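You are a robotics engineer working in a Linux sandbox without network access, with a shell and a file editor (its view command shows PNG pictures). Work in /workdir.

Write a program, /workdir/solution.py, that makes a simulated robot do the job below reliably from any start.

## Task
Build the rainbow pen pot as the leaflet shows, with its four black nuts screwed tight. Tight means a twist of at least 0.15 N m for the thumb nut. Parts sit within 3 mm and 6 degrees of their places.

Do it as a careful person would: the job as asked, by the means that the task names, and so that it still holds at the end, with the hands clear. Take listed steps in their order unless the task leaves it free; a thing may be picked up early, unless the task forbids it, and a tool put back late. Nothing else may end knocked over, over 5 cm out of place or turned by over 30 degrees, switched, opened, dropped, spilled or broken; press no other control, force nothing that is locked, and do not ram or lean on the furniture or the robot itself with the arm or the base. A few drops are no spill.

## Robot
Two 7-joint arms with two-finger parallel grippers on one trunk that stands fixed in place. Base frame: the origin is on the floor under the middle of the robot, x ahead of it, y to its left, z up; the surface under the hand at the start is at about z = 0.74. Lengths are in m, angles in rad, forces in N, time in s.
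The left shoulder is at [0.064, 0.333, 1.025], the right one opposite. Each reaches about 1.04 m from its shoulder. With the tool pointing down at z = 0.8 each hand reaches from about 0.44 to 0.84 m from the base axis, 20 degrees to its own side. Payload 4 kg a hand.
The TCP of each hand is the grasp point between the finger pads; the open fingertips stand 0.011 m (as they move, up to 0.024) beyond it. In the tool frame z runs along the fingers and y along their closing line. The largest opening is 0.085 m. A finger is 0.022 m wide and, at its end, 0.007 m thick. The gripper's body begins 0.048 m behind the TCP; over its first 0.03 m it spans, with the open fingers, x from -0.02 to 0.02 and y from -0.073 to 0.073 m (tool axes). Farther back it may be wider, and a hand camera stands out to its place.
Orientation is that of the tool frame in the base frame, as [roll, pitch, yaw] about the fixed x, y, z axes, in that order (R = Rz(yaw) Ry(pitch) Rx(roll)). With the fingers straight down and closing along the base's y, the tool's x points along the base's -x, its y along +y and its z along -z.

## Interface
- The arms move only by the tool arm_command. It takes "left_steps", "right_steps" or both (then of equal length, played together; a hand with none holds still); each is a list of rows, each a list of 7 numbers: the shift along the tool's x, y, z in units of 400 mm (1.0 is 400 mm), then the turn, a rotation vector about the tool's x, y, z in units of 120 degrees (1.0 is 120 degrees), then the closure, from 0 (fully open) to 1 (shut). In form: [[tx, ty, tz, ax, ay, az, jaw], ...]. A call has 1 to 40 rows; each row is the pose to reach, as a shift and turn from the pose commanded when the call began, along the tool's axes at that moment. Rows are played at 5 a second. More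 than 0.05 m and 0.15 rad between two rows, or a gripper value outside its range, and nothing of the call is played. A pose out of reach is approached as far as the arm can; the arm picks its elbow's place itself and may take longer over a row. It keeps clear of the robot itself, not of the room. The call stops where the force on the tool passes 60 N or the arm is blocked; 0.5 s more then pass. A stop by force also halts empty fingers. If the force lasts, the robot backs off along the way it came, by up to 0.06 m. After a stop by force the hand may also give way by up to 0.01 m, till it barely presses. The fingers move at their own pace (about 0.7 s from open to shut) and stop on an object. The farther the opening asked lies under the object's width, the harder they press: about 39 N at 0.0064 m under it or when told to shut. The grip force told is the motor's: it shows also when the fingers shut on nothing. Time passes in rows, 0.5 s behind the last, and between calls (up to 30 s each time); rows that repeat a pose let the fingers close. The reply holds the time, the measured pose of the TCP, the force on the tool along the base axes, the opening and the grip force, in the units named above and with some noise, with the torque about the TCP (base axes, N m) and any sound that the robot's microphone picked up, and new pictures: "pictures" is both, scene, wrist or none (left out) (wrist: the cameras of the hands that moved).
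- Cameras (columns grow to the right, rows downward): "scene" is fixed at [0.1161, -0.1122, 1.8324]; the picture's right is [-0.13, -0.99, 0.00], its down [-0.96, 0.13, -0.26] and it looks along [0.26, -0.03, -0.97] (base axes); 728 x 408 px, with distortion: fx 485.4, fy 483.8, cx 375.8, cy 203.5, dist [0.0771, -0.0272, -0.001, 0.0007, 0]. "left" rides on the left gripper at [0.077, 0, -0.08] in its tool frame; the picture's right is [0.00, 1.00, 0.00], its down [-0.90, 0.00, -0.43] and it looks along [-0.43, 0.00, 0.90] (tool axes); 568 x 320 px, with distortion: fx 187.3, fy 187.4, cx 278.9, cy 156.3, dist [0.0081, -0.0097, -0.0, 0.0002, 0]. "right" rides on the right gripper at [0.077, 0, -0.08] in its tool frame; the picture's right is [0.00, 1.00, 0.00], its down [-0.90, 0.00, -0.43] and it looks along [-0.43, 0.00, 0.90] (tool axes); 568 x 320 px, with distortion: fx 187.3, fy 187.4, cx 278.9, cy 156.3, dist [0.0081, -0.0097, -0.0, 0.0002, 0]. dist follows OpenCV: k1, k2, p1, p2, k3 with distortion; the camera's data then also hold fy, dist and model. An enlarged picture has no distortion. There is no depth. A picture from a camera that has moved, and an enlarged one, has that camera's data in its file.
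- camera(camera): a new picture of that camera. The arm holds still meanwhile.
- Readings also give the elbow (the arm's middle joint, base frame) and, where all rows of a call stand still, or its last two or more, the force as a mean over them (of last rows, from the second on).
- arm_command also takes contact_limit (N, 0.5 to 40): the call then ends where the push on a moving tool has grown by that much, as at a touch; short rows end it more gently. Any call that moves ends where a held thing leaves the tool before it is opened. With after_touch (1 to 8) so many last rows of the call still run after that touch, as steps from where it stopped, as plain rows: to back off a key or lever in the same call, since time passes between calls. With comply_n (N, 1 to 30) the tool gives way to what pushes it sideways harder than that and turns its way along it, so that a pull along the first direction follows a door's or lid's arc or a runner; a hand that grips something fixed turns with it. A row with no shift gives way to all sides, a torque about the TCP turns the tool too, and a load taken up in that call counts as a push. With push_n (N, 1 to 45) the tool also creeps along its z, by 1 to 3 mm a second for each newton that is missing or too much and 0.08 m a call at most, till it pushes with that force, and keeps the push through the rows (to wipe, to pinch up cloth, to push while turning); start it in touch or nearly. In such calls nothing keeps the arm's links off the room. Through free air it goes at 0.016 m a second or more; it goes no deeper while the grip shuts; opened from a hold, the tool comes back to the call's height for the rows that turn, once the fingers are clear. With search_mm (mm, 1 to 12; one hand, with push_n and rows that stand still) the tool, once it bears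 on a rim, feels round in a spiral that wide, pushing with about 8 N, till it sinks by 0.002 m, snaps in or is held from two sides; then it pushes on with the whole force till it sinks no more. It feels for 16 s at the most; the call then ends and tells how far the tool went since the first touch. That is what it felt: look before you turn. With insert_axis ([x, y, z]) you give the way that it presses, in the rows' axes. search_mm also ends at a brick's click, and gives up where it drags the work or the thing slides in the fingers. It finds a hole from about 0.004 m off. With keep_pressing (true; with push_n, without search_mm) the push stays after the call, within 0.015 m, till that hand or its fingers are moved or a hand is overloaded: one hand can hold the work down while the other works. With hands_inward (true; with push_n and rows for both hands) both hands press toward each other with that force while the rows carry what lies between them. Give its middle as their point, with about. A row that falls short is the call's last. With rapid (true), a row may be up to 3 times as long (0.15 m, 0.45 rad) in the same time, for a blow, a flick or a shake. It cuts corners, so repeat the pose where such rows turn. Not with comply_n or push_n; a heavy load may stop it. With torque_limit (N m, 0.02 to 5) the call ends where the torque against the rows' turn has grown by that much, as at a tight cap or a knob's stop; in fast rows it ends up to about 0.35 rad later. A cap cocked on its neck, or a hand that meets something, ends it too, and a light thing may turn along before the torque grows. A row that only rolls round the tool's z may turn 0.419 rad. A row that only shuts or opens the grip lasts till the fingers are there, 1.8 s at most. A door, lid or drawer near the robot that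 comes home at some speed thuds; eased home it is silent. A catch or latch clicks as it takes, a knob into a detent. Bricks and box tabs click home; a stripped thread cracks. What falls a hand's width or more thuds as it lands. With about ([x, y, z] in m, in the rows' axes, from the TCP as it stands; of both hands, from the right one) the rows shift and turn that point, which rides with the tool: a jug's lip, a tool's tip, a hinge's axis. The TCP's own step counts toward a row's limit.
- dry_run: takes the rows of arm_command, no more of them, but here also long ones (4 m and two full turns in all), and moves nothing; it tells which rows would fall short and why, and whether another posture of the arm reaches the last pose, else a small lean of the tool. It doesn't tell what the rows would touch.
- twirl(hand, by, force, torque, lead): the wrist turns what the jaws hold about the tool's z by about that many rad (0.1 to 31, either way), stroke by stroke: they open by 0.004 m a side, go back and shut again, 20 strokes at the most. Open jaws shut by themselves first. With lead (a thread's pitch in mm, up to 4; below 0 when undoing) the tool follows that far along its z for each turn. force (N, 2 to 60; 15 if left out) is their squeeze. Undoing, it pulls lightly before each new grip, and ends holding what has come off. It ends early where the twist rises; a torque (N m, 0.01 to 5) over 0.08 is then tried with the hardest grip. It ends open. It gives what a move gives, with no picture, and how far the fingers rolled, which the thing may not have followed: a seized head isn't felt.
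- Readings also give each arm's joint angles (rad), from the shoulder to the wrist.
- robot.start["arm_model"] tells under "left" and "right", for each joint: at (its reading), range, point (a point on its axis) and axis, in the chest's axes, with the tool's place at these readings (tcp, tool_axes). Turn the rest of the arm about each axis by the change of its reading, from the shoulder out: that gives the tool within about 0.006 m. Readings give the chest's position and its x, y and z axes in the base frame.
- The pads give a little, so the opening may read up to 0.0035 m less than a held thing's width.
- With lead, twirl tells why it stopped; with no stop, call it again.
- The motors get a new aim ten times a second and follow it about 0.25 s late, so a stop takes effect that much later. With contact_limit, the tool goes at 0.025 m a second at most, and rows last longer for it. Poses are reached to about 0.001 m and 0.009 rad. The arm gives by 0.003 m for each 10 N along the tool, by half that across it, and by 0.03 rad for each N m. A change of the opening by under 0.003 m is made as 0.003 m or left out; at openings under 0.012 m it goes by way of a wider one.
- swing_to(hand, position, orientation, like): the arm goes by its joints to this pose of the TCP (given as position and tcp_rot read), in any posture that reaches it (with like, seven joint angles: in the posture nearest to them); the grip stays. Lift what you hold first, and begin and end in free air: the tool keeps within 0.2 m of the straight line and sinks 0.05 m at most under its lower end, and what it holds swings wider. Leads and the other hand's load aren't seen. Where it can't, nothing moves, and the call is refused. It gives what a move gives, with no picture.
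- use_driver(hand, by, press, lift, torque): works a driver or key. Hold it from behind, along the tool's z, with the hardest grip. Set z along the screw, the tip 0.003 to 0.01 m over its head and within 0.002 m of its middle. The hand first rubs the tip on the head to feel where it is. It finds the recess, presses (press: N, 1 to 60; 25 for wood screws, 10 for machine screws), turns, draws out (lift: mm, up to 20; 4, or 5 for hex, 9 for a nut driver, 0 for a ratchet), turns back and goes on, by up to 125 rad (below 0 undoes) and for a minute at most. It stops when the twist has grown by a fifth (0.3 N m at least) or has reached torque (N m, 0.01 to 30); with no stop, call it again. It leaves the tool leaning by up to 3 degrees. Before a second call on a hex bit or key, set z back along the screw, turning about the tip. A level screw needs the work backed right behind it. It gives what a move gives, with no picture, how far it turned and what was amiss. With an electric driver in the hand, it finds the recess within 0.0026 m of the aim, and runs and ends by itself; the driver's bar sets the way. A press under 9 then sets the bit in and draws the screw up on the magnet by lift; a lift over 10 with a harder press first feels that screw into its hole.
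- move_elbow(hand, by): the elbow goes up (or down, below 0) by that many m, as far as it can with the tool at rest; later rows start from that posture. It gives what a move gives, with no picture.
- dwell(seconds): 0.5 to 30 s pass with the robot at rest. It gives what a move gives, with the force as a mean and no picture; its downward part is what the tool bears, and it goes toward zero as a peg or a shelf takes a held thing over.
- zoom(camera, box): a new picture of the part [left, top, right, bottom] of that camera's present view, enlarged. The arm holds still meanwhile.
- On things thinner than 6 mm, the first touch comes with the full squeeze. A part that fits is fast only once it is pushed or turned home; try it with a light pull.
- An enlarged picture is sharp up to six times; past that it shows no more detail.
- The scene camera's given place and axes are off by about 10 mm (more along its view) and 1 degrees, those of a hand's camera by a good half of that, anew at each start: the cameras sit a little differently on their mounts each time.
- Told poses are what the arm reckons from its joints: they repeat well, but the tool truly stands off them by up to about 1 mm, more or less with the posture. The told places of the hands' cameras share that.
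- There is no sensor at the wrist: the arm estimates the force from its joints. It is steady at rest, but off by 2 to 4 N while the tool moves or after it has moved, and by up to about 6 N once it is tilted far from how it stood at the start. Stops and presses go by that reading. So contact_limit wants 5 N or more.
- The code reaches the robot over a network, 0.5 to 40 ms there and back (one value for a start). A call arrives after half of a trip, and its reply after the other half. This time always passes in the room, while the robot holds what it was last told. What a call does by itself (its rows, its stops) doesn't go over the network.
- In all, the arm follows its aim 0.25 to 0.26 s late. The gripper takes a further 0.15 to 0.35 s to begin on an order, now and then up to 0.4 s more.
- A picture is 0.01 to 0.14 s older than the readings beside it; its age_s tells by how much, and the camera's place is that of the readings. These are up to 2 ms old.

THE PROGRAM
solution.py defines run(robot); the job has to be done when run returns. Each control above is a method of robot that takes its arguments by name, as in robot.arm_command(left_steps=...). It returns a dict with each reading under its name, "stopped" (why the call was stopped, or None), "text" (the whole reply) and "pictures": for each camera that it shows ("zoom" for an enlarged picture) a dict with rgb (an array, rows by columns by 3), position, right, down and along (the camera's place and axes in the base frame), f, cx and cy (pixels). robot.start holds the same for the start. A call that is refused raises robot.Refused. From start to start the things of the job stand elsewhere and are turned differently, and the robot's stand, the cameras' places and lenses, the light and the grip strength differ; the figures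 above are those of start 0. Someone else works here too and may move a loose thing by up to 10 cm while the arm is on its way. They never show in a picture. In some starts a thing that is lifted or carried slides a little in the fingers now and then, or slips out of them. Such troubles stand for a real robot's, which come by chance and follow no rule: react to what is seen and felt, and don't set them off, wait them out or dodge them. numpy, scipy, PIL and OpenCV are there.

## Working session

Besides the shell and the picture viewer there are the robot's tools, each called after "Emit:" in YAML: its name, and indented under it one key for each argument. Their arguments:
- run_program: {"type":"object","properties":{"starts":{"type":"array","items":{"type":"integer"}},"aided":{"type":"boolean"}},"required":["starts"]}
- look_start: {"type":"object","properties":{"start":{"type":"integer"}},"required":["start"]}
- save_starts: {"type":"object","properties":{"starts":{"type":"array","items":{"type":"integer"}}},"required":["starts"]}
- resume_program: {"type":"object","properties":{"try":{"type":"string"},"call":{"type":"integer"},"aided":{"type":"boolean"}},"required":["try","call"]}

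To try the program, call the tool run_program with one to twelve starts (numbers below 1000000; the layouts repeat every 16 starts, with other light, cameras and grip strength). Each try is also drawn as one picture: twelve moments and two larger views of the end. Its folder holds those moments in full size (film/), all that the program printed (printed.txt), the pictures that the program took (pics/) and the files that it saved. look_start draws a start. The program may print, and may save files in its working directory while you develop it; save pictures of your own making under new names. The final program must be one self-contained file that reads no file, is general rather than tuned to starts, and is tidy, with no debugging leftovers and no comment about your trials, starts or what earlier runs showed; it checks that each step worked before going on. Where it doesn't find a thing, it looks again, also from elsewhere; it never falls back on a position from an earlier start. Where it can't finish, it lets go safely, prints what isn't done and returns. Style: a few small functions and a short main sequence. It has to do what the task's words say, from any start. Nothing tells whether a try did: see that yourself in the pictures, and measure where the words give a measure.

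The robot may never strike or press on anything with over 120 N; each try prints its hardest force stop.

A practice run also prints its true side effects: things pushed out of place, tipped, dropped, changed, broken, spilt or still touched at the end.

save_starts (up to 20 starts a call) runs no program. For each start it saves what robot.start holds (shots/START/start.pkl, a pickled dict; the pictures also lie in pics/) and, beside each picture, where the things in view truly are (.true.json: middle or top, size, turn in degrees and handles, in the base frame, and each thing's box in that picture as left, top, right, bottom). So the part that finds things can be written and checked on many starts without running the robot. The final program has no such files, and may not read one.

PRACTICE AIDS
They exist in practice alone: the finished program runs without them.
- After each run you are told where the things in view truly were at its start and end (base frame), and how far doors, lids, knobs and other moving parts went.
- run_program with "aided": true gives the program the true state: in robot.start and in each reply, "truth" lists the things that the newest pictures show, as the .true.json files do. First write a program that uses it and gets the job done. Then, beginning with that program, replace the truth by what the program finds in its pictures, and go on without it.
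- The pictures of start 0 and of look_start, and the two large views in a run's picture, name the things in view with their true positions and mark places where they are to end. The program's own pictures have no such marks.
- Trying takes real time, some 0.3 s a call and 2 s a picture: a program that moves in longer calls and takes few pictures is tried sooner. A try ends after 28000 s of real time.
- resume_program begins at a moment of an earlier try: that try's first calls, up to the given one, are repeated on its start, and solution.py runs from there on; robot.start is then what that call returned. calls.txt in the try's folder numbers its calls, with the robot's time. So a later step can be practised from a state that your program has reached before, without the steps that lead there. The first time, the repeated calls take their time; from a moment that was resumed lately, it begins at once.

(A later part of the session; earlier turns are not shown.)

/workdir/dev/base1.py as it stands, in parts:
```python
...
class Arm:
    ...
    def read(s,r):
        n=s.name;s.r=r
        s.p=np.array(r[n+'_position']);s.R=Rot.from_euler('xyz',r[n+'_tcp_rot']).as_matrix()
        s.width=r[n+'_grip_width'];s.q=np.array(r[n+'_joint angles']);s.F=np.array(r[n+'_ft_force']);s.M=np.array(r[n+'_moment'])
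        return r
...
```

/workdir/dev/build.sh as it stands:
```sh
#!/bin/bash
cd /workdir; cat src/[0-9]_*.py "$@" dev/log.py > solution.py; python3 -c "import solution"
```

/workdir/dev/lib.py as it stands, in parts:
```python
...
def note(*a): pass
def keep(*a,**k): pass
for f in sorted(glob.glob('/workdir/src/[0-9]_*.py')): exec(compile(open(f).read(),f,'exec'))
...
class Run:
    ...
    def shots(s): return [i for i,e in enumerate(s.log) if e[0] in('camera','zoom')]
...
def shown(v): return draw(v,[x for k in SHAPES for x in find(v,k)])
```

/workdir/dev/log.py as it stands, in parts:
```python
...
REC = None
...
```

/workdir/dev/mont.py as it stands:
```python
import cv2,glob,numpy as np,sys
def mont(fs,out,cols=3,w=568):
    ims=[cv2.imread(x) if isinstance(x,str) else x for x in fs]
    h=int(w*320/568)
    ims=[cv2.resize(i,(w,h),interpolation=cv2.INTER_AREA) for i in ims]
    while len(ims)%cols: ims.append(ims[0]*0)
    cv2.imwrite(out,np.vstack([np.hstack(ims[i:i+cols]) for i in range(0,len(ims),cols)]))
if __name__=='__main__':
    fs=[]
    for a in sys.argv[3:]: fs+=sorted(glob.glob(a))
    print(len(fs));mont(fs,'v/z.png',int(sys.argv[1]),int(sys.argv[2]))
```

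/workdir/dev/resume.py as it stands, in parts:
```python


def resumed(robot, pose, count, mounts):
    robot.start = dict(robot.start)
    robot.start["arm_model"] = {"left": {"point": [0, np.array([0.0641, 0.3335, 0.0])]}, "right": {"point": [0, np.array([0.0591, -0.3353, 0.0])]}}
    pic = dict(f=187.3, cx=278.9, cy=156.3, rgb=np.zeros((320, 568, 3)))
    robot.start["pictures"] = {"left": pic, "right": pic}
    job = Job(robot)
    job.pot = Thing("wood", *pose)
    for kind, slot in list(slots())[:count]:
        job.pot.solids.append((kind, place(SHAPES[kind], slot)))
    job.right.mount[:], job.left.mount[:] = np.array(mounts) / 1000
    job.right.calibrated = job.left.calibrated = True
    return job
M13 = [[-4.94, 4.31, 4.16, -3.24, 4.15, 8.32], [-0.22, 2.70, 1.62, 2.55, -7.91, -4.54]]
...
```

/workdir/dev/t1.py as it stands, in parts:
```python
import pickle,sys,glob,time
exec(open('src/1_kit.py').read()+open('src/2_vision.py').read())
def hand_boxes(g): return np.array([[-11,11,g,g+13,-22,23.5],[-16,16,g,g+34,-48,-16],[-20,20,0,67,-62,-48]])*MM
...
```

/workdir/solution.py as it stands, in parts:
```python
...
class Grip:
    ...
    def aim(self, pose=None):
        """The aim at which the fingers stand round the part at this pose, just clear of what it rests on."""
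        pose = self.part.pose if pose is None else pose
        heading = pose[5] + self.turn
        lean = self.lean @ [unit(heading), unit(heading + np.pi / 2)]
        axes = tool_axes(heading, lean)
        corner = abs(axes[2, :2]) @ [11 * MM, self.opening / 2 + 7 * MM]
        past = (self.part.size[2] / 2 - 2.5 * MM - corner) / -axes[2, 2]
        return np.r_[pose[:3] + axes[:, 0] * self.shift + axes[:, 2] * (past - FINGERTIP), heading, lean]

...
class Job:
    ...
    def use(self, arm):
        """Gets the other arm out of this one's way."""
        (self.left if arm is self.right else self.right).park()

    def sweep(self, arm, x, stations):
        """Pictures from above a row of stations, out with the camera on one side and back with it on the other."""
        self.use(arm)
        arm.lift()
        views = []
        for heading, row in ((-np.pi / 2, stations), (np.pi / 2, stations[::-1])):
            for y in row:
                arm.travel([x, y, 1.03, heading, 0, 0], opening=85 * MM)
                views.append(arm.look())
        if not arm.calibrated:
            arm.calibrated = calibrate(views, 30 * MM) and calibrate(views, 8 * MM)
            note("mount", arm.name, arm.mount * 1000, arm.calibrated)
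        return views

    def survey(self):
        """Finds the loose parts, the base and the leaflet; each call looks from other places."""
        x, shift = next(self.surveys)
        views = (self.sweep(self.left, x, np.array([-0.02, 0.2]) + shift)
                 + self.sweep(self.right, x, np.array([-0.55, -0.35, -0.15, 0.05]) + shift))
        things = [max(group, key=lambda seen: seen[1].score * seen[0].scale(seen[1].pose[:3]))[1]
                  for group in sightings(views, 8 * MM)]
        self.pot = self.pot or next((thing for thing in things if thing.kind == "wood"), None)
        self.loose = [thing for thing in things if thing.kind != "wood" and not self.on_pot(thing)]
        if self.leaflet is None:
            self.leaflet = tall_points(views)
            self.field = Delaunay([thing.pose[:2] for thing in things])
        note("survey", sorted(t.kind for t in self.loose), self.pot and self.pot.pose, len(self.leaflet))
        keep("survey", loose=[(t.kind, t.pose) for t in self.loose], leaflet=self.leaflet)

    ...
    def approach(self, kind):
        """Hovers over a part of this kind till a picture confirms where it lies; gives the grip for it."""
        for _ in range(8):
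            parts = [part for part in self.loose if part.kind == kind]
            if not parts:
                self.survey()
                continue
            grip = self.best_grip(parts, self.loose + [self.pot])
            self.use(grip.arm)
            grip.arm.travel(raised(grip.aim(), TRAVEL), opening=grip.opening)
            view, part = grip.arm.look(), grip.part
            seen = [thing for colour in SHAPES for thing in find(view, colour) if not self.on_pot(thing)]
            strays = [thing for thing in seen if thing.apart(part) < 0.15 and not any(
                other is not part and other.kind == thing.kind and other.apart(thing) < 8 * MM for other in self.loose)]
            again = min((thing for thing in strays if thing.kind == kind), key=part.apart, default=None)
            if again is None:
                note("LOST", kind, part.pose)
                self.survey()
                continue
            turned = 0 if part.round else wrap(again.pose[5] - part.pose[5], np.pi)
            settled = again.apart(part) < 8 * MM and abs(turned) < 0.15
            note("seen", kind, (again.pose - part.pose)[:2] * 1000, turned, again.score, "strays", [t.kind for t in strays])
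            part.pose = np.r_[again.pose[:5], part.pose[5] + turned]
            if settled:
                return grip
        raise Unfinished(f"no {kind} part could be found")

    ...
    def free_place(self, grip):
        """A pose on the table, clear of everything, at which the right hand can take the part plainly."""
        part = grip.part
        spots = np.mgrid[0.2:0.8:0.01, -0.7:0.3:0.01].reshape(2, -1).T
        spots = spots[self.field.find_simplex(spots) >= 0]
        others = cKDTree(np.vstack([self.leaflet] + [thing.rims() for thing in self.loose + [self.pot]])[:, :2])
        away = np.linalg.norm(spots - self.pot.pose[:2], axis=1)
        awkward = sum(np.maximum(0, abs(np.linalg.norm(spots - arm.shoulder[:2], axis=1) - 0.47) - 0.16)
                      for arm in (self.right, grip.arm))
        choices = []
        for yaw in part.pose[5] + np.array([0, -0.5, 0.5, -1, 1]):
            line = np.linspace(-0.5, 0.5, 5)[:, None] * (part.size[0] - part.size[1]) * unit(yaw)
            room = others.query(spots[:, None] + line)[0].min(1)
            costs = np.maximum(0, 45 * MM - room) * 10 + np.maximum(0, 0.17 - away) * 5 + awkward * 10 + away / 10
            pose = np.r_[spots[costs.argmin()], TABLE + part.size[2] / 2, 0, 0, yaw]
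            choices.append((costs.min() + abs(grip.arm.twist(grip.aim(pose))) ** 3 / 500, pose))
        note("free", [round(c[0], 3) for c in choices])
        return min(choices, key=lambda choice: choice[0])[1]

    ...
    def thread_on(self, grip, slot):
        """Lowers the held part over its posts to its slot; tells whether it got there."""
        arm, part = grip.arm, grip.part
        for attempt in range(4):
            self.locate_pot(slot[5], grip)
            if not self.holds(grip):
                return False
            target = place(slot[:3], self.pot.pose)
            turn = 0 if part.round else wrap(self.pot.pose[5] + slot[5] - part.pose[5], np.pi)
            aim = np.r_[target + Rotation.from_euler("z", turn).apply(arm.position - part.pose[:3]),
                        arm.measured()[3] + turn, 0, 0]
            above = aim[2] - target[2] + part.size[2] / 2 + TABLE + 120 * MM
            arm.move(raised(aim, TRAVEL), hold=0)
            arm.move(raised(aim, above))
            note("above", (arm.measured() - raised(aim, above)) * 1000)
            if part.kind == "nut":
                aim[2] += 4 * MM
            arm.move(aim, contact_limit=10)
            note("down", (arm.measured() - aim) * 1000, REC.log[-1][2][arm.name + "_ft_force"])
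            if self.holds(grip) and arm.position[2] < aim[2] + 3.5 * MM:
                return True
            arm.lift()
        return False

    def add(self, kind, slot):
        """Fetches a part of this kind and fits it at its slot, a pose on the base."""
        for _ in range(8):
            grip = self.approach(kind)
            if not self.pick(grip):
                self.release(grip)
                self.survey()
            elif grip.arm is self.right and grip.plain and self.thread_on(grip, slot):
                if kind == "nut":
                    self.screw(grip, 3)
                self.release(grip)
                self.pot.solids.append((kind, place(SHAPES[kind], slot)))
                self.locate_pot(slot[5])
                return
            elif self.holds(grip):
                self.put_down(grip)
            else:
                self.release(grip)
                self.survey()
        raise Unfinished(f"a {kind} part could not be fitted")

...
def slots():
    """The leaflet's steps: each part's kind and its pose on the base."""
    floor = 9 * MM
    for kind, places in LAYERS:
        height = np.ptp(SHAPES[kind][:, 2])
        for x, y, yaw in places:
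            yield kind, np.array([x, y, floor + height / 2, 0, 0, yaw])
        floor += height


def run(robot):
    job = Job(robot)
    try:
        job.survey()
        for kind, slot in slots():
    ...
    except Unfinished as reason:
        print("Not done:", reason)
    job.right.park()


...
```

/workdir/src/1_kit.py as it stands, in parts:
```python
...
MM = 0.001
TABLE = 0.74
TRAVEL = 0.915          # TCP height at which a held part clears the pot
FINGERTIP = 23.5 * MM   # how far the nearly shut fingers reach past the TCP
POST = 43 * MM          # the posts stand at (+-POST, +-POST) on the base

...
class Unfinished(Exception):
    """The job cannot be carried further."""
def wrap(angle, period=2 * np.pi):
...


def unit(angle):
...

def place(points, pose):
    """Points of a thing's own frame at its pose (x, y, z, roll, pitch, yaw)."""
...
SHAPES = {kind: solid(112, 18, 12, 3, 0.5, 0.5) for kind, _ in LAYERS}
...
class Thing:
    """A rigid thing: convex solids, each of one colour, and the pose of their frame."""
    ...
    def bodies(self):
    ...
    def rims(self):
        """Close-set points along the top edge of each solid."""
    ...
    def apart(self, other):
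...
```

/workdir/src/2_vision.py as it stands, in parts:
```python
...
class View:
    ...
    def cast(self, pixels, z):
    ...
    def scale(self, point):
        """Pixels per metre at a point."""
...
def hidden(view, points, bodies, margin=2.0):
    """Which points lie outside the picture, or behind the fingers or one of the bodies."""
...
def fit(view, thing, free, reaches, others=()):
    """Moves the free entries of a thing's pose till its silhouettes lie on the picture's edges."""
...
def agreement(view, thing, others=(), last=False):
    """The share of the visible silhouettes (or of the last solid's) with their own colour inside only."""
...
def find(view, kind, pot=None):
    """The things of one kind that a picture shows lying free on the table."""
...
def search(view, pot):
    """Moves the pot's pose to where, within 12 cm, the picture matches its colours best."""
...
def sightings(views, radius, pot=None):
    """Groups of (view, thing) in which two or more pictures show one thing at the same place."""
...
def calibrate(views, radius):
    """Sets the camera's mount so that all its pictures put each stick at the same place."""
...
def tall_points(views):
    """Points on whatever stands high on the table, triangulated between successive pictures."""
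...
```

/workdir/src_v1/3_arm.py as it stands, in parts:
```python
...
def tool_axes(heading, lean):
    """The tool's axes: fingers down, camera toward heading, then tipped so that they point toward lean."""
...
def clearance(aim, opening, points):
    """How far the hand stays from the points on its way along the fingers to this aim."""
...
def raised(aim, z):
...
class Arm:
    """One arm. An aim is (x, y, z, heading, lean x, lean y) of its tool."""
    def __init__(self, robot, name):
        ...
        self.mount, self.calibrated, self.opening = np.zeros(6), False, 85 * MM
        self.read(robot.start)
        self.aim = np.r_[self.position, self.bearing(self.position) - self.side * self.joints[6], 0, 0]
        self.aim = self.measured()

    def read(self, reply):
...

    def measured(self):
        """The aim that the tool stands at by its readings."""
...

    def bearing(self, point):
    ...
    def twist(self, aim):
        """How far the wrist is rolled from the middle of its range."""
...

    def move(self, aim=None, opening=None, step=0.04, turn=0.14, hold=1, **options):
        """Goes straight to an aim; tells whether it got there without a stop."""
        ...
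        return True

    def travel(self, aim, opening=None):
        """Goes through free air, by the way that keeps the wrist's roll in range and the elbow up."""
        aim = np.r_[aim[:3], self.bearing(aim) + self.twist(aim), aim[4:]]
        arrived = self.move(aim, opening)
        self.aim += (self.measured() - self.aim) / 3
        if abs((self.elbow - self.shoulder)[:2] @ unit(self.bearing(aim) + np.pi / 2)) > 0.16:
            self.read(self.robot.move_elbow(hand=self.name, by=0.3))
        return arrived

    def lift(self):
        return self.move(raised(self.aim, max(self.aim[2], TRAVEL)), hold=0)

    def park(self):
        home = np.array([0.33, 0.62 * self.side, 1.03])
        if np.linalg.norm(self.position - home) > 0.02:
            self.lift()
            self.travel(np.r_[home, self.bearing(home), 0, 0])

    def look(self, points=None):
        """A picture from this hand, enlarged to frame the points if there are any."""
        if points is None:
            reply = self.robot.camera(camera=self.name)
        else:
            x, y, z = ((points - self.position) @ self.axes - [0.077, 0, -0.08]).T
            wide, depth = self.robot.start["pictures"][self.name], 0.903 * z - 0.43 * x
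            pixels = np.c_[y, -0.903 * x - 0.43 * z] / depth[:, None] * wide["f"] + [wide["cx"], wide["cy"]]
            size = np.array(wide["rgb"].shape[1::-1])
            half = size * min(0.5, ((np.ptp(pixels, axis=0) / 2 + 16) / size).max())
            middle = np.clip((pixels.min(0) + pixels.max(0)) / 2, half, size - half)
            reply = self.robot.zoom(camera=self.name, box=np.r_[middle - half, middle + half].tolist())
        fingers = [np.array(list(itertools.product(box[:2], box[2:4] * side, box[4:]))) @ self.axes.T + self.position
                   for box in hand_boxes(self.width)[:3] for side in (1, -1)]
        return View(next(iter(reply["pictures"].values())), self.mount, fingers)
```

```bash
cd /workdir; python3 - <<'E'
s=open('src/3_arm.py').read()
s=s.replace('''        self.read(robot.start)
        self.aim = np.r_[self.position, self.bearing(self.position) - self.side * self.joints[6], 0, 0]
        self.aim = self.measured()
''','''        self.home = np.array([0.465, 0.46 * self.side, 1.0, 0.3 * self.side, 0, 0])
        self.settle(robot.start)
''')
s=s.replace('''    def measured(self):''','''    def settle(self, reply):
        """Takes the pose at which the robot itself has left the tool as the aim."""
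        self.read(reply)
        self.aim = np.r_[self.position, self.bearing(self.position) - self.side * self.joints[6], 0, 0]
        self.aim = self.measured()
        return reply

    def measured(self):''')
a=s.index('    def travel('); b=s.index('    def look(')
s=s[:a]+'''    def travel(self, aim, opening=None):
        """Goes through free air, keeping the wrist's roll in range, the elbow up and the shoulder unwound."""
        aim = np.r_[aim[:3], self.bearing(aim) + self.twist(aim), aim[4:]]
        arrived = self.move(aim, opening)
        if not arrived or self.joints[1] < 0:
            note("UNWIND", self.name, arrived, self.joints, aim)
            self.move(self.home)
            self.settle(self.robot.swing_to(
                hand=self.name, position=self.home[:3].tolist(), orientation=[np.pi, 0, self.home[3]],
                like=[-self.home[3], 0.35, 0, 1.6, 0, 1.2, 0]))
            note("swung", self.joints, self.aim)
            arrived = self.move(aim)
        self.aim += (self.measured() - self.aim) / 3
        if abs((self.elbow - self.shoulder)[:2] @ unit(self.bearing(aim) + np.pi / 2)) > 0.16:
            self.read(self.robot.move_elbow(hand=self.name, by=0.3))
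        return arrived

    def lower(self, aim):
        """Goes slowly to an aim and stops at a touch."""
        return self.move(aim, contact_limit=10, hold=0)

    def lift(self):
        return self.aim[2] > TRAVEL - 2 * MM or self.move(raised(self.aim, TRAVEL), hold=0)

    def park(self):
        if np.linalg.norm(self.position - self.home[:3]) > 0.02:
            self.lift()
            self.travel(self.home)

    def twirl(self):
        """Screws the nut between the fingers on by up to two turns; tells how far and whether it got tight."""
        reply = self.settle(self.robot.twirl(hand=self.name, by=4 * np.pi, lead=1, torque=TWIST))
        self.opening = self.width
        note("twirl", reply["fingers rolled"], reply["strokes"], reply["stopped"], self.aim, self.width)
        return reply["fingers rolled"], "torque asked" in (reply["stopped"] or "")

'''+s[b:]
open('src/3_arm.py','w').write(s)
s=open('src/1_kit.py').read()
s=s.replace('''POST = 43''','''TWIST = 0.3             # N m that each nut is tightened to
POST = 43''')
open('src/1_kit.py','w').write(s)
E
cat > src/4_job.py <<'E'


# ---------------------------------------------------------------- gripping

class Grip:
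    """A way to hold a part: with which arm, turned how far from it, shifted along it and leaning."""

    def __init__(self, arm, part, turn, shift, lean):
        self.arm, self.part, self.turn, self.lean = arm, part, turn, np.array(lean)
        self.opening = part.size[1] + 10 * MM
        self.plain = arm.name == "right" and not shift and not self.lean.any()
        x, y, z = tool_axes(0, lean)[2]
        corner = abs(x) * 11 * MM + abs(y) * (self.opening / 2 + 7 * MM)
        self.inside = np.array([-shift, 0, FINGERTIP + (part.size[2] / 2 - 2.5 * MM - corner) / z])

    def aim(self, pose=None):
        """The aim at which the fingers stand round the part at this pose, just clear of what it rests on."""
        pose = self.part.pose if pose is None else pose
        heading = pose[5] + self.turn
        lean = self.lean @ [unit(heading), unit(heading + np.pi / 2)]
        return np.r_[pose[:3] - tool_axes(heading, lean) @ self.inside, heading, lean]

    def cost(self, obstacles):
        aim = self.aim()
        strain = max(self.arm.strain(aim), self.arm.strain(raised(aim, TRAVEL)))
        room = clearance(aim, self.opening, obstacles)
        return (strain / MM + max(0, 3 - room / MM) * 2 + max(0, 1 - room / 0.02) + abs(self.arm.twist(aim)) ** 3 / 20
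                + 4 * (not self.plain) + abs(self.lean) @ [6, 15] + 50 * abs(self.inside[0]))

    def holds(self):
        return self.arm.opening == 0 and abs(self.arm.width - self.part.size[1]) < 2.5 * MM

    def carry(self):
        """Sets the part's pose to where the hand should be holding it."""
        self.part.pose = np.r_[self.arm.position + self.arm.axes @ self.inside, 0, 0, self.arm.measured()[3] - self.turn]

    def measure(self, view):
        """Finds how the part sits in the fingers; tells how far that is from how it was thought to."""
        part, before = self.part, self.inside
        keep("held", held=(part.kind, part.pose), mount=self.arm.mount)
        fit(view, part, part.flat, [4 * MM, 2 * MM, MM])
        self.inside = (part.pose[:3] - self.arm.position) @ self.arm.axes
        self.turn = self.arm.measured()[3] - part.pose[5]
        note("held", part.kind, (self.inside - before) * 1000, agreement(view, part), self.arm.width, truth_in_hand(self.arm))
        return np.linalg.norm(self.inside - before) if agreement(view, part) > 0.45 else np.inf

    def take(self):
        """Shuts the fingers on the part and lifts it; tells whether they hold it."""
        arm, aim = self.arm, self.aim()
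        aim[3] = arm.aim[3] + wrap(aim[3] - arm.aim[3])
        start = aim - np.r_[tool_axes(aim[3], aim[4:])[:, 2], 0, 0, 0] * 22 * MM
        arm.move(raised(start, TRAVEL), hold=0)
        if arm.lower(start) and arm.lower(aim):
            arm.move(opening=0)
        if self.holds() and (not self.plain or self.measure(arm.look(self.part.bodies()[0])) < 5 * MM):
            return arm.lift() and self.holds()
        note("MISSED", self.part.kind, arm.width, (arm.position - aim[:3]) * 1000)
        return False

    def release(self):
        self.arm.move(opening=max(self.opening, self.arm.width + 4 * MM * (self.arm.opening == 0)))
        self.arm.lift()


def grips(arm, part):
    turns = np.arange(0, 2 * np.pi, np.pi / 8 if part.round else np.pi)
    shifts = [0] if part.round else [0, -0.02, 0.02, -0.035, 0.035]
    leans = itertools.product([0, -0.2, 0.2, -0.45, 0.45], [0] if part.round else [0, -0.2, 0.2])
    return [Grip(arm, part, *choice) for choice in itertools.product(turns, shifts, leans)]


# ---------------------------------------------------------------- the table

class Table:
    """What lies on the table, and the two arms that work at it."""

    def __init__(self, robot):
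        self.left, self.right = Arm(robot, "left"), Arm(robot, "right")
        self.loose, self.pot, self.leaflet, self.field = [], None, None, None
        self.surveys = itertools.cycle([(0.45, 0), (0.39, -0.08), (0.52, 0.08)])

    def use(self, arm):
        """Gets the other arm out of this one's way."""
        (self.left if arm is self.right else self.right).park()

    def sweep(self, arm, x, stations):
        """Pictures from above a row of stations, out with the camera on one side and back with it on the other."""
        self.use(arm)
        arm.lift()
        views = []
        for heading, row in ((-np.pi / 2, stations), (np.pi / 2, stations[::-1])):
            for y in row:
                arm.travel([x, y, 1.03, heading, 0, 0], opening=85 * MM)
                views.append(arm.look())
        if not arm.calibrated:
            arm.calibrated = calibrate(views, 30 * MM) and calibrate(views, 8 * MM)
            note("mount", arm.name, arm.mount * 1000, arm.calibrated)
        return views

    def survey(self):
        """Finds the loose parts, the base and the leaflet; each call looks from other places."""
        x, shift = next(self.surveys)
        views = (self.sweep(self.left, x, np.array([-0.02, 0.2]) + shift)
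                 + self.sweep(self.right, x, np.array([-0.55, -0.35, -0.15, 0.05]) + shift))
        things = [max(group, key=lambda seen: seen[1].score * seen[0].scale(seen[1].pose[:3]))[1]
                  for group in sightings(views, 8 * MM, self.pot)]
        self.pot = self.pot or next((thing for thing in things if thing.kind == "wood"), None)
        self.loose = [thing for thing in things if thing.kind != "wood"]
        if self.leaflet is None:
            self.leaflet = tall_points(views)
            self.field = Delaunay([thing.pose[:2] for thing in things])
        note("SURVEY", "".join(sorted(t.kind[:2] for t in self.loose)), len(self.loose), self.pot and self.pot.pose, len(self.leaflet))
        keep("survey", loose=[(t.kind, t.pose) for t in self.loose], leaflet=self.leaflet)

    def obstacles(self, part=None):
        """Points on everything but this part."""
        return np.vstack([self.leaflet] + [thing.rims() for thing in self.loose + [self.pot] if thing is not part])

    def best_grip(self, parts):
        costs = {}
        for part in parts:
            points = self.obstacles(part)
            points = points[np.linalg.norm(points[:, :2] - part.pose[:2], axis=1) < 0.22]
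            costs.update({grip: grip.cost(points) for arm in (self.right, self.left) for grip in grips(arm, part)})
        best = min(costs, key=costs.get)
        note("grip", best.arm.name, best.part.kind, best.aim(), "shift", best.inside[0], "cost", costs[best])
        return best

    def confirm(self, arm, part):
        """Looks at a part and round it; tells whether all lies as it was thought to."""
        found, unchanged = False, True
        for frame in (part.pose[:3] + 0.07 * np.array([[1, 1, 0], [1, -1, 0], [-1, -1, 0], [-1, 1, 0]]), None):
            view = arm.look(frame)
            for thing in (thing for kind, _ in LAYERS for thing in find(view, kind, self.pot) if thing.apart(part) < 0.16):
                known = next((other for other in self.loose if other.kind == thing.kind and other.apart(thing) < 17 * MM), None)
                if known is None:
                    note("STRAY", thing.kind, thing.pose[[0, 1, 5]], thing.score)
                    self.loose.append(thing)
                    unchanged = False
                    continue
                turned = 0 if thing.round else wrap(thing.pose[5] - known.pose[5], np.pi)
                if known is part or known.apart(thing) > 6 * MM or abs(turned) > 0.12:
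                    note("seen", thing.kind, (thing.pose - known.pose)[:2] * 1000, turned, thing.score)
                    unchanged &= known.apart(thing) < 6 * MM and abs(turned) < 0.12
                    known.pose = np.r_[thing.pose[:5], known.pose[5] + turned]
                found |= known is part
            if found:
                return unchanged
        note("LOST", part.kind, part.pose[[0, 1, 5]])
        self.loose.remove(part)
        return False

    def approach(self, kind):
        """Hovers over a part of this kind till a picture confirms where it lies; gives the grip for it."""
        surveys = 0
        for _ in range(16):
            parts = [part for part in self.loose if part.kind == kind]
            if parts:
                grip = self.best_grip(parts)
                self.use(grip.arm)
                grip.arm.travel(raised(grip.aim(), TRAVEL), opening=grip.opening)
                if self.confirm(grip.arm, grip.part):
                    return grip
            elif (surveys := surveys + 1) <= 3:
                self.survey()
        raise Unfinished(f"no {kind} part could be found")

    def free_place(self, grip):
        """A pose on the table, clear of everything, at which the right hand can take the part plainly."""
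        part = grip.part
        spots = np.mgrid[0.2:0.8:0.01, -0.7:0.3:0.01].reshape(2, -1).T
        spots = spots[self.field.find_simplex(spots) >= 0]
        others = cKDTree(self.obstacles(part)[:, :2])
        away = np.linalg.norm(spots - self.pot.pose[:2], axis=1)
        awkward = sum(np.maximum(0, abs(np.linalg.norm(spots - arm.shoulder[:2], axis=1) - 0.47) - 0.16)
                      for arm in (self.right, grip.arm))
        choices = []
        for yaw in part.pose[5] + np.array([0, -0.5, 0.5, -1, 1]):
            line = np.linspace(-0.5, 0.5, 5)[:, None] * (part.size[0] - part.size[1]) * unit(yaw)
            room = others.query(spots[:, None] + line)[0].min(1)
            costs = np.maximum(0, 45 * MM - room) * 10 + np.maximum(0, 0.17 - away) * 5 + awkward * 10 + away / 10
            pose = np.r_[spots[costs.argmin()], TABLE + part.size[2] / 2, 0, 0, yaw]
            choices.append((costs.min() + abs(grip.arm.twist(grip.aim(pose))) ** 3 / 500, pose))
        note("free", min(choices, key=lambda choice: choice[0]))
        return min(choices, key=lambda choice: choice[0])[1]

    def put_down(self, grip):
        """Lays what the hand carries, if anything, on a free place of the table and lets go."""
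        arm, part = grip.arm, grip.part
        if arm.opening == 0 and arm.width > 4 * MM and arm.position[2] > TABLE + 40 * MM:
            part.pose = self.free_place(grip)
            arm.lift()
            arm.travel(raised(grip.aim(), TRAVEL))
            arm.lower(raised(arm.aim, grip.aim()[2] - MM))
        if arm.opening == 0 and arm.width <= 4 * MM:
            note("EMPTY", part.kind)
            self.loose.remove(part)
        grip.release()


# ---------------------------------------------------------------- building

def slots():
    """The leaflet's steps: each part's kind and its pose on the base."""
    floor = 9 * MM
    for kind, places in LAYERS:
        height = np.ptp(SHAPES[kind][:, 2])
        for x, y, yaw in places:
            yield kind, np.array([x, y, floor + height / 2, 0, 0, yaw])
        floor += height


def locate_pot(table, yaw=0, grip=None):
    """Measures the pot from above, with the camera along this direction of the base; gives the picture."""
    arm, pot = table.right, table.pot
    for _ in range(4):
        aims = [np.r_[pot.pose[:2], TRAVEL, pot.pose[5] + yaw + turn, 0, 0] for turn in (0, np.pi)]
        arm.travel(min(aims, key=lambda aim: abs(arm.twist(aim))))
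        held, before = [grip.part] if grip else [], pot.pose.copy()
        if grip:
            grip.carry()
        view = arm.look(np.vstack([body for thing in [pot] + held for body in thing.bodies()]))
        keep("pot", pot=(pot.pose, pot.solids), held=grip and (grip.part.kind, grip.part.pose), mount=arm.mount)
        fit(view, pot, pot.flat, [5 * MM, 2 * MM, MM], held)
        note("pot", (pot.pose - before)[[0, 1, 5]] * 1000, agreement(view, pot, held))
        if abs(pot.pose - before) @ [1, 1, 0, 0, 0, POST] < 4 * MM and agreement(view, pot, held) > 0.55:
            return view
        if agreement(view, pot, held) < 0.65:
            search(arm.look(), pot)
            note("SEARCH", (pot.pose - before)[[0, 1, 5]] * 1000)
    raise Unfinished("the pot could not be made out")


def thread_on(table, grip, slot):
    """Lowers the held part over its posts to its slot; tells whether it got there."""
    arm, part, pot = grip.arm, grip.part, table.pot
    for _ in range(3):
        view = locate_pot(table, slot[5], grip)
        if not grip.holds() or grip.measure(view) > 1.2 * MM:
            note("SLID")
            return False
        turn = 0 if part.round else wrap(pot.pose[5] + slot[5] - part.pose[5], np.pi)
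        target = np.r_[place(slot[:3], pot.pose), 0, 0, part.pose[5] + turn]
        target[2] += 4 * MM * (part.kind == "nut")
        aim = grip.aim(target)
        arm.move(raised(aim, TRAVEL), hold=0)
        if grip.holds():
            arm.lower(aim)
            note("down", (arm.measured() - aim) * 1000, REC.log[-1][2][arm.name + "_ft_force"])
        if grip.holds() and arm.position[2] < aim[2] + 3.5 * MM:
            return True
        note("BLOCKED")
        arm.lift()
    return False


def shows_new_part(table, kind, slot):
    """Whether the part just let go of is seen at its slot; if so, it is part of the pot from now on."""
    pot = table.pot
    pot.solids.append((kind, place(SHAPES[kind], slot)))
    for attempt in range(3):
        view = locate_pot(table, slot[5] + attempt * np.pi / 2) if attempt else table.right.look(np.vstack(pot.bodies()))
        keep("new", pot=(pot.pose, pot.solids), mount=table.right.mount)
        note("new", agreement(view, pot, last=True), agreement(view, pot))
        if agreement(view, pot, last=True) > 0.3:
            return True
    pot.solids.pop()
    return False


def add(table, kind, slot):
    """Fetches a part of this kind and fits it at its slot, a pose on the base."""
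    for _ in range(10):
        grip = table.approach(kind)
        fitted = False
        try:
            fitted = grip.take() and grip.plain and thread_on(table, grip, slot)
        finally:
            if not fitted:
                table.put_down(grip)
        if fitted:
            table.loose.remove(grip.part)
            if kind == "nut":
                grip.arm.twirl()
            grip.release()
            if shows_new_part(table, kind, slot):
                return
    raise Unfinished(f"a {kind} part could not be fitted")


# ---------------------------------------------------------------- tightening

def steady(table, nuts):
    """The left hand takes one of these nuts from the side; gives the aim to go back to."""
    arm, points, choices = table.left, table.obstacles(), []
    for nut, heading in itertools.product(nuts, np.radians([-90, -105, -75, -120])):
        along = np.r_[tool_axes(heading, 1.3 * unit(heading))[:, 2], 0, 0, 0]
        aim = np.r_[nut[:2], nut[2] + 7 * MM, heading, 1.3 * unit(heading)] - along * 11 * MM
        room = clearance(aim, 44 * MM, points[(np.linalg.norm(points[:, :2] - nut[:2], axis=1) > 75 * MM)])
        choices.append((arm.strain(aim - along * 0.1) + max(0, 0.03 - room) + abs(heading + np.pi / 2) / 100, aim, along))
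    _, aim, along = min(choices, key=lambda choice: choice[0])
    if arm.move(aim - along * 0.1, opening=44 * MM) and arm.lower(aim):
        arm.move(opening=0)
    note("steady", np.array([c[0] for c in choices]), aim, arm.width, arm.joints)
    return aim - along * 0.1


def tighten(arm, nut):
    """Screws a nut down till it withstands the twist twice running; tells whether it did."""
    rolled, tight = 0, False
    for _ in range(8):
        aim = np.r_[nut[:2], nut[2] + 18 * MM, arm.aim[3], 0, 0]
        if not arm.lower(aim):
            break
        was_tight, (roll, tight) = tight, arm.twirl()
        rolled += roll
        if was_tight and tight and roll < 1:
            note("TIGHT", rolled)
            return True
    return False


def tighten_pair(table):
    """Tightens the two nuts on the right while the left hand holds the pot by another."""
    left, right = table.left, table.right
    for _ in range(3):
        locate_pot(table)
        nuts = sorted((place(slot[:3], table.pot.pose) for kind, slot in slots() if kind == "nut"), key=lambda nut: nut[1])
        right.travel(np.r_[nuts[0][:2], TRAVEL, -0.3, 0, 0], opening=36 * MM)
        back, done = steady(table, nuts[2:]), 0
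        try:
            for nut in nuts[:2] if left.opening == 0 and abs(left.width - 26 * MM) < 3 * MM else []:
                right.travel(np.r_[nut[:2], TRAVEL, -0.3, 0, 0])
                done += tighten(right, nut)
                right.lift()
        finally:
            right.lift()
            left.move(opening=44 * MM)
            left.move(back)
            left.park()
        if done == 2:
            return
    raise Unfinished("a nut could not be tightened")


def turn_pot(table):
    """Turns the pot half round on the table, by one of its top sticks."""
    arm, pot = table.right, table.pot
    for _ in range(3):
        locate_pot(table)
        heading = arm.bearing(pot.pose) + np.pi / 2 + wrap(pot.pose[5] - arm.bearing(pot.pose), np.pi)
        sticks = [place(slot[:3], pot.pose) for kind, slot in slots() if kind == "purple"]
        start, end = (np.r_[stick + [0, 0, 20 * MM], heading - turn, 0, 0] for stick, turn in zip(sticks, (0, np.pi)))
        if abs(arm.twist(start)) > 2.4:
            start, end = np.r_[start[:3], end[3:]], np.r_[end[:3], start[3:]]
        arm.travel(raised(start, TRAVEL), opening=30 * MM)
        if arm.lower(start):
            arm.move(opening=0)
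        turned = arm.opening == 0 and abs(arm.width - 18 * MM) < 2.5 * MM and arm.move(end, step=0.01, turn=0.08)
        note("turned", turned, start, arm.joints)
        arm.move(opening=30 * MM)
        arm.lift()
        pot.pose[5] += arm.aim[3] - start[3]
        if turned:
            return
    raise Unfinished("the pot could not be turned round")


def run(robot):
    table = Table(robot)
    try:
        for _ in range(3):
            if table.pot is None:
                table.survey()
        if table.pot is None:
            raise Unfinished("the base could not be found")
        for kind, slot in slots():
            add(table, kind, slot)
        tighten_pair(table)
        turn_pot(table)
        tighten_pair(table)
        locate_pot(table)
        print("The pot is built and its four nuts are tight.")
    except (Unfinished, robot.Refused) as reason:
        print("Not done:", reason)
    table.right.park()
E
cat >> dev/log.py <<'E'
def truth_in_hand(arm):
    t = REC.log[-1][2].get('truth') or []
    near = [o for o in t if 'centre' in o and 'base' not in o['name'] and np.linalg.norm(np.array(o['centre']) - arm.position) < 0.045]
    return [(((np.array(o['centre']) - arm.position) @ arm.axes * 1000).round(1).tolist(), o.get('tilt')) for o in near]
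E
sed -i 's/^def keep(\*a,\*\*k): pass/def keep(*a,**k): pass\ndef truth_in_hand(a): pass/' dev/lib.py
dev/build.sh; python3 - <<'E'
import sys; sys.path.insert(0,'/workdir/dev')
from lib import *
r=Run('013_start4'); print(r.log[130][2]['truth'][:3])
print(Rotation.from_matrix(tool_axes(0.3,[0,0])).as_euler('xyz'))
E
```

```text
[{'name': 'pot base', 'centre': [0.455, -0.23, 0.798], 'size': [0.128, 0.128, 0.117], 'yaw': -90.0, 'tilt': 0, 'foot_top_z': [0.74, 0.857]}, {'name': 'drilled stick', 'centre': [0.455, -0.273, 0.764], 'size': [0.112, 0.018, 0.012], 'yaw': 0.0, 'tilt': 0, 'foot_top_z': [0.758, 0.77]}, {'name': 'drilled stick', 'centre': [0.455, -0.186, 0.764], 'size': [0.112, 0.018, 0.012], 'yaw': 0.0, 'tilt': 0, 'foot_top_z': [0.758, 0.77]}]
[3.1416 0.     0.3   ]
```

```bash
cd /workdir; python3 - <<'E'
s=open('src/4_job.py').read()
s=s.replace("self.arm.move(opening=max(self.opening, self.arm.width + 4 * MM * (self.arm.opening == 0)))","self.arm.move(opening=self.opening)")
s=s.replace("self.loose, self.pot, self.leaflet, self.field = [], None, None, None","self.loose, self.field, self.pot, self.leaflet = [], [], None, None")
s=s.replace('''        if self.leaflet is None:
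            self.leaflet = tall_points(views)
            self.field = Delaunay([thing.pose[:2] for thing in things])
''','''        self.field += [thing.pose[:2] for thing in things]
        if self.leaflet is None:
            self.leaflet = tall_points(views)
''').replace("self.field.find_simplex(spots)","Delaunay(self.field).find_simplex(spots)")
s=s.replace('''        if arm.opening == 0 and arm.width <= 4 * MM:
            note("EMPTY", part.kind)
            self.loose.remove(part)
        grip.release()
''','''        empty = arm.opening == 0 and arm.width <= 4 * MM
        grip.release()
        if empty:
            note("EMPTY", part.kind)
            self.survey()
''')
a=s.index('def steady(')
s=s[:a]+'''def steady(table, nuts):
    """The left hand takes one of these nuts from the side; gives the aim to go back to."""
    arm, points, choices = table.left, table.obstacles(), []
    for nut, heading in itertools.product(nuts, np.radians([-90, -105, -75])):
        along = np.r_[tool_axes(heading, 1.3 * unit(heading))[:, 2], 0, 0, 0]
        aim = np.r_[nut[:2], nut[2] + 7 * MM, heading, 1.3 * unit(heading)] - along * 11 * MM
        room = clearance(aim, 44 * MM, points[(points[:, 2] > nut[2]) & (np.linalg.norm(points - nut, axis=1) > 0.03)])
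        choices.append((arm.strain(aim - along * 0.1) + max(0, 0.04 - room) + abs(heading + np.pi / 2) / 100, aim, along))
    _, aim, along = min(choices, key=lambda choice: choice[0])
    if arm.move(aim - along * 0.1, opening=44 * MM) and arm.lower(aim):
        arm.move(opening=0)
    note("steady", np.array([c[0] for c in choices]), aim, arm.width, arm.joints)
    return aim - along * 0.1


def tighten(arm, nut):
    """Screws a nut down till it withstands the twist twice running; tells whether it did."""
    rolled, tight, seated = 0, False, False
    arm.travel(np.r_[nut[:2], TRAVEL, -0.3, 0, 0])
    for _ in range(8):
        if not seated and arm.lower(np.r_[nut[:2], nut[2] + 18 * MM, arm.aim[3], 0, 0]):
            was_tight, (roll, tight) = tight, arm.twirl()
            rolled += roll
            seated = was_tight and tight and roll < 1
    note("TIGHT", seated, rolled)
    arm.lift()
    return seated


def turn_pot(table):
    """Turns the pot half round on the table, by the top stick that suits the wrist's range best."""
    arm, pot = table.right, table.pot
    middle = arm.bearing(pot.pose) + np.pi / 2
    start = min((np.r_[place(slot[:3], pot.pose) + [0, 0, 20 * MM], middle + wrap(pot.pose[5] + slot[5] - middle, np.pi), 0, 0]
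                 for kind, slot in slots() if kind in ("blue", "purple")), key=lambda aim: abs(aim[3] - middle))
    arm.travel(raised(start, TRAVEL), opening=30 * MM)
    if arm.lower(start) and arm.move(opening=0) and arm.holds(18 * MM):
        arm.move(np.r_[2 * pot.pose[:2] - start[:2], start[2], start[3] - np.pi, 0, 0], step=0.01, turn=0.08)
        pot.pose[5] += arm.aim[3] - start[3]
    note("turned", start, arm.aim, arm.joints)
    arm.move(opening=30 * MM)
    arm.lift()


def tighten_nuts(table):
    """Tightens the nuts on the pot's right half while the left hand holds it, and turns it round for the rest."""
    left, right, loose = table.left, table.right, set(range(4))
    for _ in range(7):
        locate_pot(table)
        if not loose:
            return
        nuts = [place(slot[:3], table.pot.pose) for kind, slot in slots() if kind == "nut"]
        on_right = {number for number in range(4) if nuts[number][1] < table.pot.pose[1] + 5 * MM}
        if not loose & on_right:
            turn_pot(table)
            continue
        right.travel(np.r_[nuts[min(loose & on_right)][:2], TRAVEL, -0.3, 0, 0], opening=36 * MM)
        back = steady(table, [nut for number, nut in enumerate(nuts) if number not in on_right])
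        try:
            loose -= {number for number in sorted(loose & on_right) if left.holds(26 * MM) and tighten(right, nuts[number])}
        finally:
            left.move(opening=44 * MM)
            left.move(back)
            left.park()
    if loose:
        raise Unfinished(f"{len(loose)} of the nuts could not be tightened")


def run(robot):
    table = Table(robot)
    try:
        for _ in range(3):
            if table.pot is None:
                table.survey()
        if table.pot is None:
            raise Unfinished("the base could not be found")
        for kind, slot in slots():
            add(table, kind, slot)
        tighten_nuts(table)
        print("The pot is built and its four nuts are tight.")
    except (Unfinished, robot.Refused) as reason:
        print("Not done:", reason)
    table.right.park()
'''
s=s.replace("return self.arm.opening == 0 and abs(self.arm.width - self.part.size[1]) < 2.5 * MM","return self.arm.holds(self.part.size[1])")
open('src/4_job.py','w').write(s)
s=open('src/3_arm.py').read()
s=s.replace('''    def move(self,''','''    def holds(self, width):
        return self.opening == 0 and abs(self.width - width) < 2.5 * MM

    def move(self,''')
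open('src/3_arm.py','w').write(s)
s=open('dev/resume.py').read().replace("Job(robot)","Table(robot)").replace("    return job","    job.leaflet = np.zeros((0, 3))\n    return job")
open('dev/resume.py','w').write(s)
E
cat > dev/q1.py <<'E'
def run(robot):
    table = Table(robot); L = table.left
    table.survey()
    table.right.park()
    L.move([0.36, -0.1, 1.03, 1.57, 0, 0]); note("a", L.joints)
    L.move([0.30, 0.62, 1.03, 1.5, 0, 0]); note("b", L.joints)
    L.travel([0.5, 0.1, 1.0, 0, 0, 0]); note("c", L.joints)
    for kind, slot in list(slots())[:2]:
        add(table, kind, slot)
    grip = table.approach("bead"); note(grip.take()); table.put_down(grip)
    add(table, "nut", list(slots())[-1][1])
E
dev/build.sh dev/q1.py
```

```text
(no output)
```

Emit:
run_program:
  starts: [16]
  aided: true

```text
start 16: the program ran to its end; ended at 83 s after 36 calls; force stops 0; side effects: none; picture: runs/018_start16/film.png
truly, at the start (base frame, m): pot base middle [0.315, -0.173, 0.798], turned -155.0 degrees; drilled stick middle [0.395, -0.476, 0.746], turned -123.0 degrees; drilled stick middle [0.5, 0.085, 0.746], turned 175.0 degrees; drilled stick middle [0.532, -0.19, 0.746], turned -86.0 degrees; drilled stick middle [0.339, -0.032, 0.746], turned -5.0 degrees; drilled stick middle [0.279, -0.554, 0.746], turned -25.0 degrees; drilled stick middle [0.308, -0.306, 0.746], turned -16.0 degrees; barrel bead middle [0.467, 0.147, 0.748], turned -4.0 degrees; barrel bead middle [0.479, -0.113, 0.748], turned 99.0 degrees; barrel bead middle [0.415, 0.219, 0.748], turned -101.0 degrees; barrel bead middle [0.266, 0.05, 0.748], turned -165.0 degrees; drilled stick middle [0.328, 0.212, 0.746], turned 62.0 degrees; drilled stick middle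 [0.344, 0.085, 0.746], turned 124.0 degrees; drilled stick middle [0.541, -0.034, 0.746], turned -43.0 degrees; drilled stick middle [0.223, 0.032, 0.746], turned -94.0 degrees; drilled stick middle [0.456, -0.263, 0.746], turned -79.0 degrees
truly, at the end (base frame, m): pot base middle [0.315, -0.173, 0.798], turned -155.0 degrees; drilled stick middle [0.395, -0.476, 0.746], turned -123.0 degrees; drilled stick middle [0.5, 0.085, 0.746], turned 175.0 degrees; drilled stick middle [0.532, -0.19, 0.746], turned -86.0 degrees; drilled stick middle [0.339, -0.032, 0.746], turned -5.0 degrees; drilled stick middle [0.279, -0.554, 0.746], turned -25.0 degrees; drilled stick middle [0.308, -0.306, 0.746], turned -16.0 degrees; barrel bead middle [0.467, 0.147, 0.748], turned -4.0 degrees; barrel bead middle [0.479, -0.113, 0.748], turned 99.0 degrees; barrel bead middle [0.415, 0.219, 0.748], turned -101.0 degrees; barrel bead middle [0.266, 0.05, 0.748], turned -165.0 degrees; drilled stick middle [0.328, 0.212, 0.746], turned 62.0 degrees; drilled stick middle [0.344, 0.085, 0.746], turned 124.0 degrees; drilled stick middle [0.541, -0.034, 0.746], turned -43.0 degrees; drilled stick middle [0.223, 0.032, 0.746], turned -94.0 degrees; drilled stick middle [0.456, -0.263, 0.746], turned -79.0 degrees

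    ~~~~^^^^^
  File "solution.py", line 831, in run
    add(table, kind, slot)
    ~~~^^^^^^^^^^^^^^^^^^^
  File "solution.py", line 721, in add
    grip = table.approach(kind)
  File "solution.py", line 605, in approach
    grip = self.best_grip(parts)
  File "solution.py", line 568, in best_grip
    points = self.obstacles(part)
  File "solution.py", line 563, in obstacles
    return np.vstack([self.leaflet] + [thing.rims() for thing in self.loose + [self.pot] if thing is not part])
                                       ^^^^^^^^^^
AttributeError: 'NoneType' object has no attribute 'rims'

wall 62 cpu 14
```

```bash
cd /workdir; cat runs/018_start16/notes.txt | cut -c1-200 | head -70
```

```text
[11 18s] mount left [-0.3469, -0.4943, 8.609, 5.3297, -4.8807, -2.7617] True
[29 44s] mount right [0.6451, -0.7255, -3.418, -3.0499, 0.5604, 0.5688] True
[29 44s] SURVEY bebebebeblblgrgrnununuororpupurereyeye 19 None 30
[31 62s] a [1.506, 0.698, 1.11, 1.22, -0.611, 1.562, -2.073]
[32 67s] b [1.756, -0.195, 2.606, 1.724, 0.103, 1.244, -0.672]
[33 70s] UNWIND left True [3.035, -0.642, 2.157, 1.396, 0.536, 1.384, -0.88] [0.5, 0.1, 1.0, 0.0, 0.0, 0.0]
[35 80s] swung [-0.286, 0.319, 0.035, 1.623, -0.009, 1.197, 0.024] [0.4653, 0.4601, 1.0, 0.298, -0.0011, 0.0034]
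[36 83s] c [0.354, 0.492, -0.204, 1.365, 0.099, 1.292, -0.567]
Traceback (most recent call last):
  File "solution.py", line 863, in run
    _run(REC)
    ~~~~^^^^^
  File "solution.py", line 831, in run
    add(table, kind, slot)
    ~~~^^^^^^^^^^^^^^^^^^^
  File "solution.py", line 721, in add
    grip = table.approach(kind)
  File "solution.py", line 605, in approach
    grip = self.best_grip(parts)
  File "solution.py", line 568, in best_grip
    points = self.obstacles(part)
  File "solution.py", line 563, in obstacles
    return np.vstack([self.leaflet] + [thing.rims() for thing in self.loose + [self.pot] if thing is not part])
                                       ^^^^^^^^^^
AttributeError: 'NoneType' object has no attribute 'rims'
```

```bash
cd /workdir; cat > /tmp/q.py <<'E'
import sys; sys.path.insert(0,'dev')
from lib import *
r=Run('018_start16');ims=[]
for i in r.shots():
    v=r.view(i)
    for kind in ('wood','nut'):
        mask=(v.names==kind).astype('u1')
        if kind=='wood': mask=cv2.morphologyEx(mask,cv2.MORPH_OPEN,np.ones((9,9)))
        for c in cv2.findContours(mask,cv2.RETR_EXTERNAL,cv2.CHAIN_APPROX_NONE)[0]:
            t=Thing(kind,0,0,0);s=v.cast(c[:,0],t.pose[2])[:,:2];ce,si,d=cv2.minAreaRect(s.astype('f4'));ex=np.sort(si)[::-1]-t.size[:2]
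            if len(c)<10 or (ex<-14*MM).any() or (ex>(45 if kind=='nut' else 90)*MM).any() or np.hypot(*ce)>.8: continue
            t.pose[[0,1,5]]=*ce,np.radians(d);h=hidden(v,t.bodies()[0],[]).mean();p0=t.pose.copy()
            fit(v,t,t.flat,[5*MM,2*MM]);print(i,kind,t.pose[:2].round(3),(ex*1000).round(),round(h,2),round(agreement(v,t),2),((t.pose-p0)[:2]*1000).round(1))
    if i>12: ims.append(shown(v))
mont(ims,'v/z.png',2,800)
E
python3 /tmp/q.py
```

```text
6 nut [-0.013  0.122] [36.  4.] 0.21 0.2 [ 4.2 -1. ]
9 wood [ 0.315 -0.173] [14. 11.] 0.25 0.38 [2.  2.2]
9 nut [ 0.151 -0.45 ] [ -3. -10.] 0.0 0.1 [ 1.8 -4.2]
9 nut [ 0.288 -0.391] [14. -7.] 0.0 0.65 [-1.5 -0.1]
9 nut [ 0.488 -0.36 ] [12. -7.] 0.0 0.7 [0.2 2.3]
9 nut [ 0.553 -0.361] [17. -4.] 0.0 0.75 [ 0.5 -2.1]
9 nut [-0.027  0.203] [20. -2.] 0.0 0.45 [-1.6 -2.2]
9 nut [-0.014  0.228] [  4. -13.] 0.0 0.2 [-1.6 -0.4]
9 nut [-0.048  0.225] [ -6. -14.] 0.36 0.31 [ 3.6 -0.6]
9 nut [-0.02   0.249] [15.  8.] 0.17 0.24 [4.  0.5]
11 wood [ 0.315 -0.173] [10. 10.] 0.25 0.54 [0.8 5.7]
11 nut [ 0.663 -0.417] [ -6. -14.] 0.0 0.0 [ 2.  -3.3]
11 nut [ 0.287 -0.395] [ 9. -5.] 0.0 0.75 [-0.3  1.7]
11 nut [ 0.489 -0.366] [ 8. -5.] 0.0 0.75 [-0.3 -2. ]
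11 nut [ 0.553 -0.362] [12. -5.] 0.0 0.8 [ 0.4 -2.8]
14 wood [ 0.316 -0.172] [18.  1.] 0.0 0.33 [-3.3 -4. ]
14 nut [ 0.553 -0.361] [ 4. -2.] 0.0 0.9 [-0.   0.3]
14 nut [ 0.49  -0.365] [ 6. -4.] 0.0 0.9 [-0.6  0.5]
14 nut [ 0.291 -0.399] [ 1. -3.] 0.68 0.62 [0. 0.]
14 nut [-0.055 -0.427] [13. -6.] 0.0 0.45 [-5.7  4.2]
14 nut [ 0.147 -0.617] [-4. -9.] 0.0 0.1 [-0.1  1.6]
16 wood [ 0.315 -0.172] [ 7. -1.] 0.25 0.46 [-0.   0.2]
16 nut [ 0.733 -0.111] [ -2. -14.] 0.0 0.36 [-3.5  5.6]
16 nut [ 0.704 -0.218] [  4. -12.] 0.0 0.3 [-2.4 -1.8]
16 nut [ 0.698 -0.252] [5. 2.] 0.0 0.4 [2.1 1.2]
16 nut [ 0.553 -0.361] [-0. -3.] 0.0 0.95 [-0.5  1. ]
16 nut [ 0.489 -0.365] [-3. -4.] 0.0 0.95 [-1.3  0.2]
16 nut [ 0.665 -0.389] [-12. -14.] 0.0 0.0 [ 2.8 -0.1]
16 nut [ 0.286 -0.398] [-2. -3.] 0.0 0.65 [-4.2  1.2]
16 nut [ 0.665 -0.437] [-12. -12.] 0.0 0.0 [ 2.6 -1.1]
18 wood [ 0.315 -0.172] [6. 4.] 0.0 0.52 [ 2.4 -0.2]
18 nut [ 0.738 -0.158] [ -5. -11.] 0.0 0.2 [1.3 5.9]
18 nut [ 0.693 -0.267] [37.  4.] 0.0 0.1 [-2.3 -3.4]
20 nut [-0.051  0.014] [44. 28.] 0.0 0.33 [-4.6 -0.3]
23 wood [ 0.315 -0.173] [10.  1.] 0.3 0.59 [-3.4 -0.7]
23 nut [ 0.287 -0.394] [ 8. -5.] 0.0 0.75 [-0.8 -0.2]
23 nut [ 0.49  -0.365] [ 9. -8.] 0.0 0.85 [-0.4 -2.2]
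23 nut [ 0.553 -0.361] [14. -5.] 0.0 0.95 [-0.2 -0.3]
25 wood [ 0.316 -0.173] [8. 4.] 0.0 0.57 [1.9 3.6]
25 nut [ 0.49  -0.365] [ 2. -4.] 0.0 0.9 [-0.6 -0.3]
25 nut [ 0.553 -0.361] [ 6. -4.] 0.0 1.0 [ 0.2 -0.5]
25 nut [ 0.695 -0.291] [37.  6.] 0.0 0.35 [-1.2 -2.7]
25 nut [ 0.744 -0.206] [ -7. -11.] 0.0 0.15 [ 6.6 -4.7]
27 nut [ 0.092 -0.562] [ 31. -10.] 0.0 0.2 [-5.4 -8.6]
27 nut [ 0.068 -0.496] [ 3. -6.] 0.0 0.2 [1.4 3. ]
27 nut [ 0.665 -0.444] [ -6. -13.] 0.0 0.0 [ 2.4 -0.9]
27 nut [ 0.665 -0.398] [-11. -13.] 0.0 0.0 [ 2.6 -0.6]
27 nut [ 0.286 -0.398] [ 1. -3.] 0.0 0.75 [-2.5  0.5]
27 nut [ 0.489 -0.366] [-2. -4.] 0.0 1.0 [-1.1 -0. ]
27 nut [ 0.553 -0.362] [-1. -2.] 0.0 0.95 [-0.8 -0. ]
27 nut [ 0.704 -0.26 ] [39. -5.] 0.0 0.1 [-0.6  0.5]
29 nut [ 0.18  -0.642] [ -1. -13.] 0.0 0.1 [ 0.2 -6.3]
29 nut [ 0.111 -0.499] [44. 28.] 0.0 0.1 [ 4.7 -0.3]
29 nut [ 0.666 -0.434] [ 5. -9.] 0.0 0.05 [-4.8 -1.5]
29 nut [ 0.286 -0.398] [-3. -3.] 0.0 0.6 [-5.3  1.6]
29 nut [ 0.665 -0.389] [ 8. -6.] 0.08 0.14 [2.1 3.8]
```

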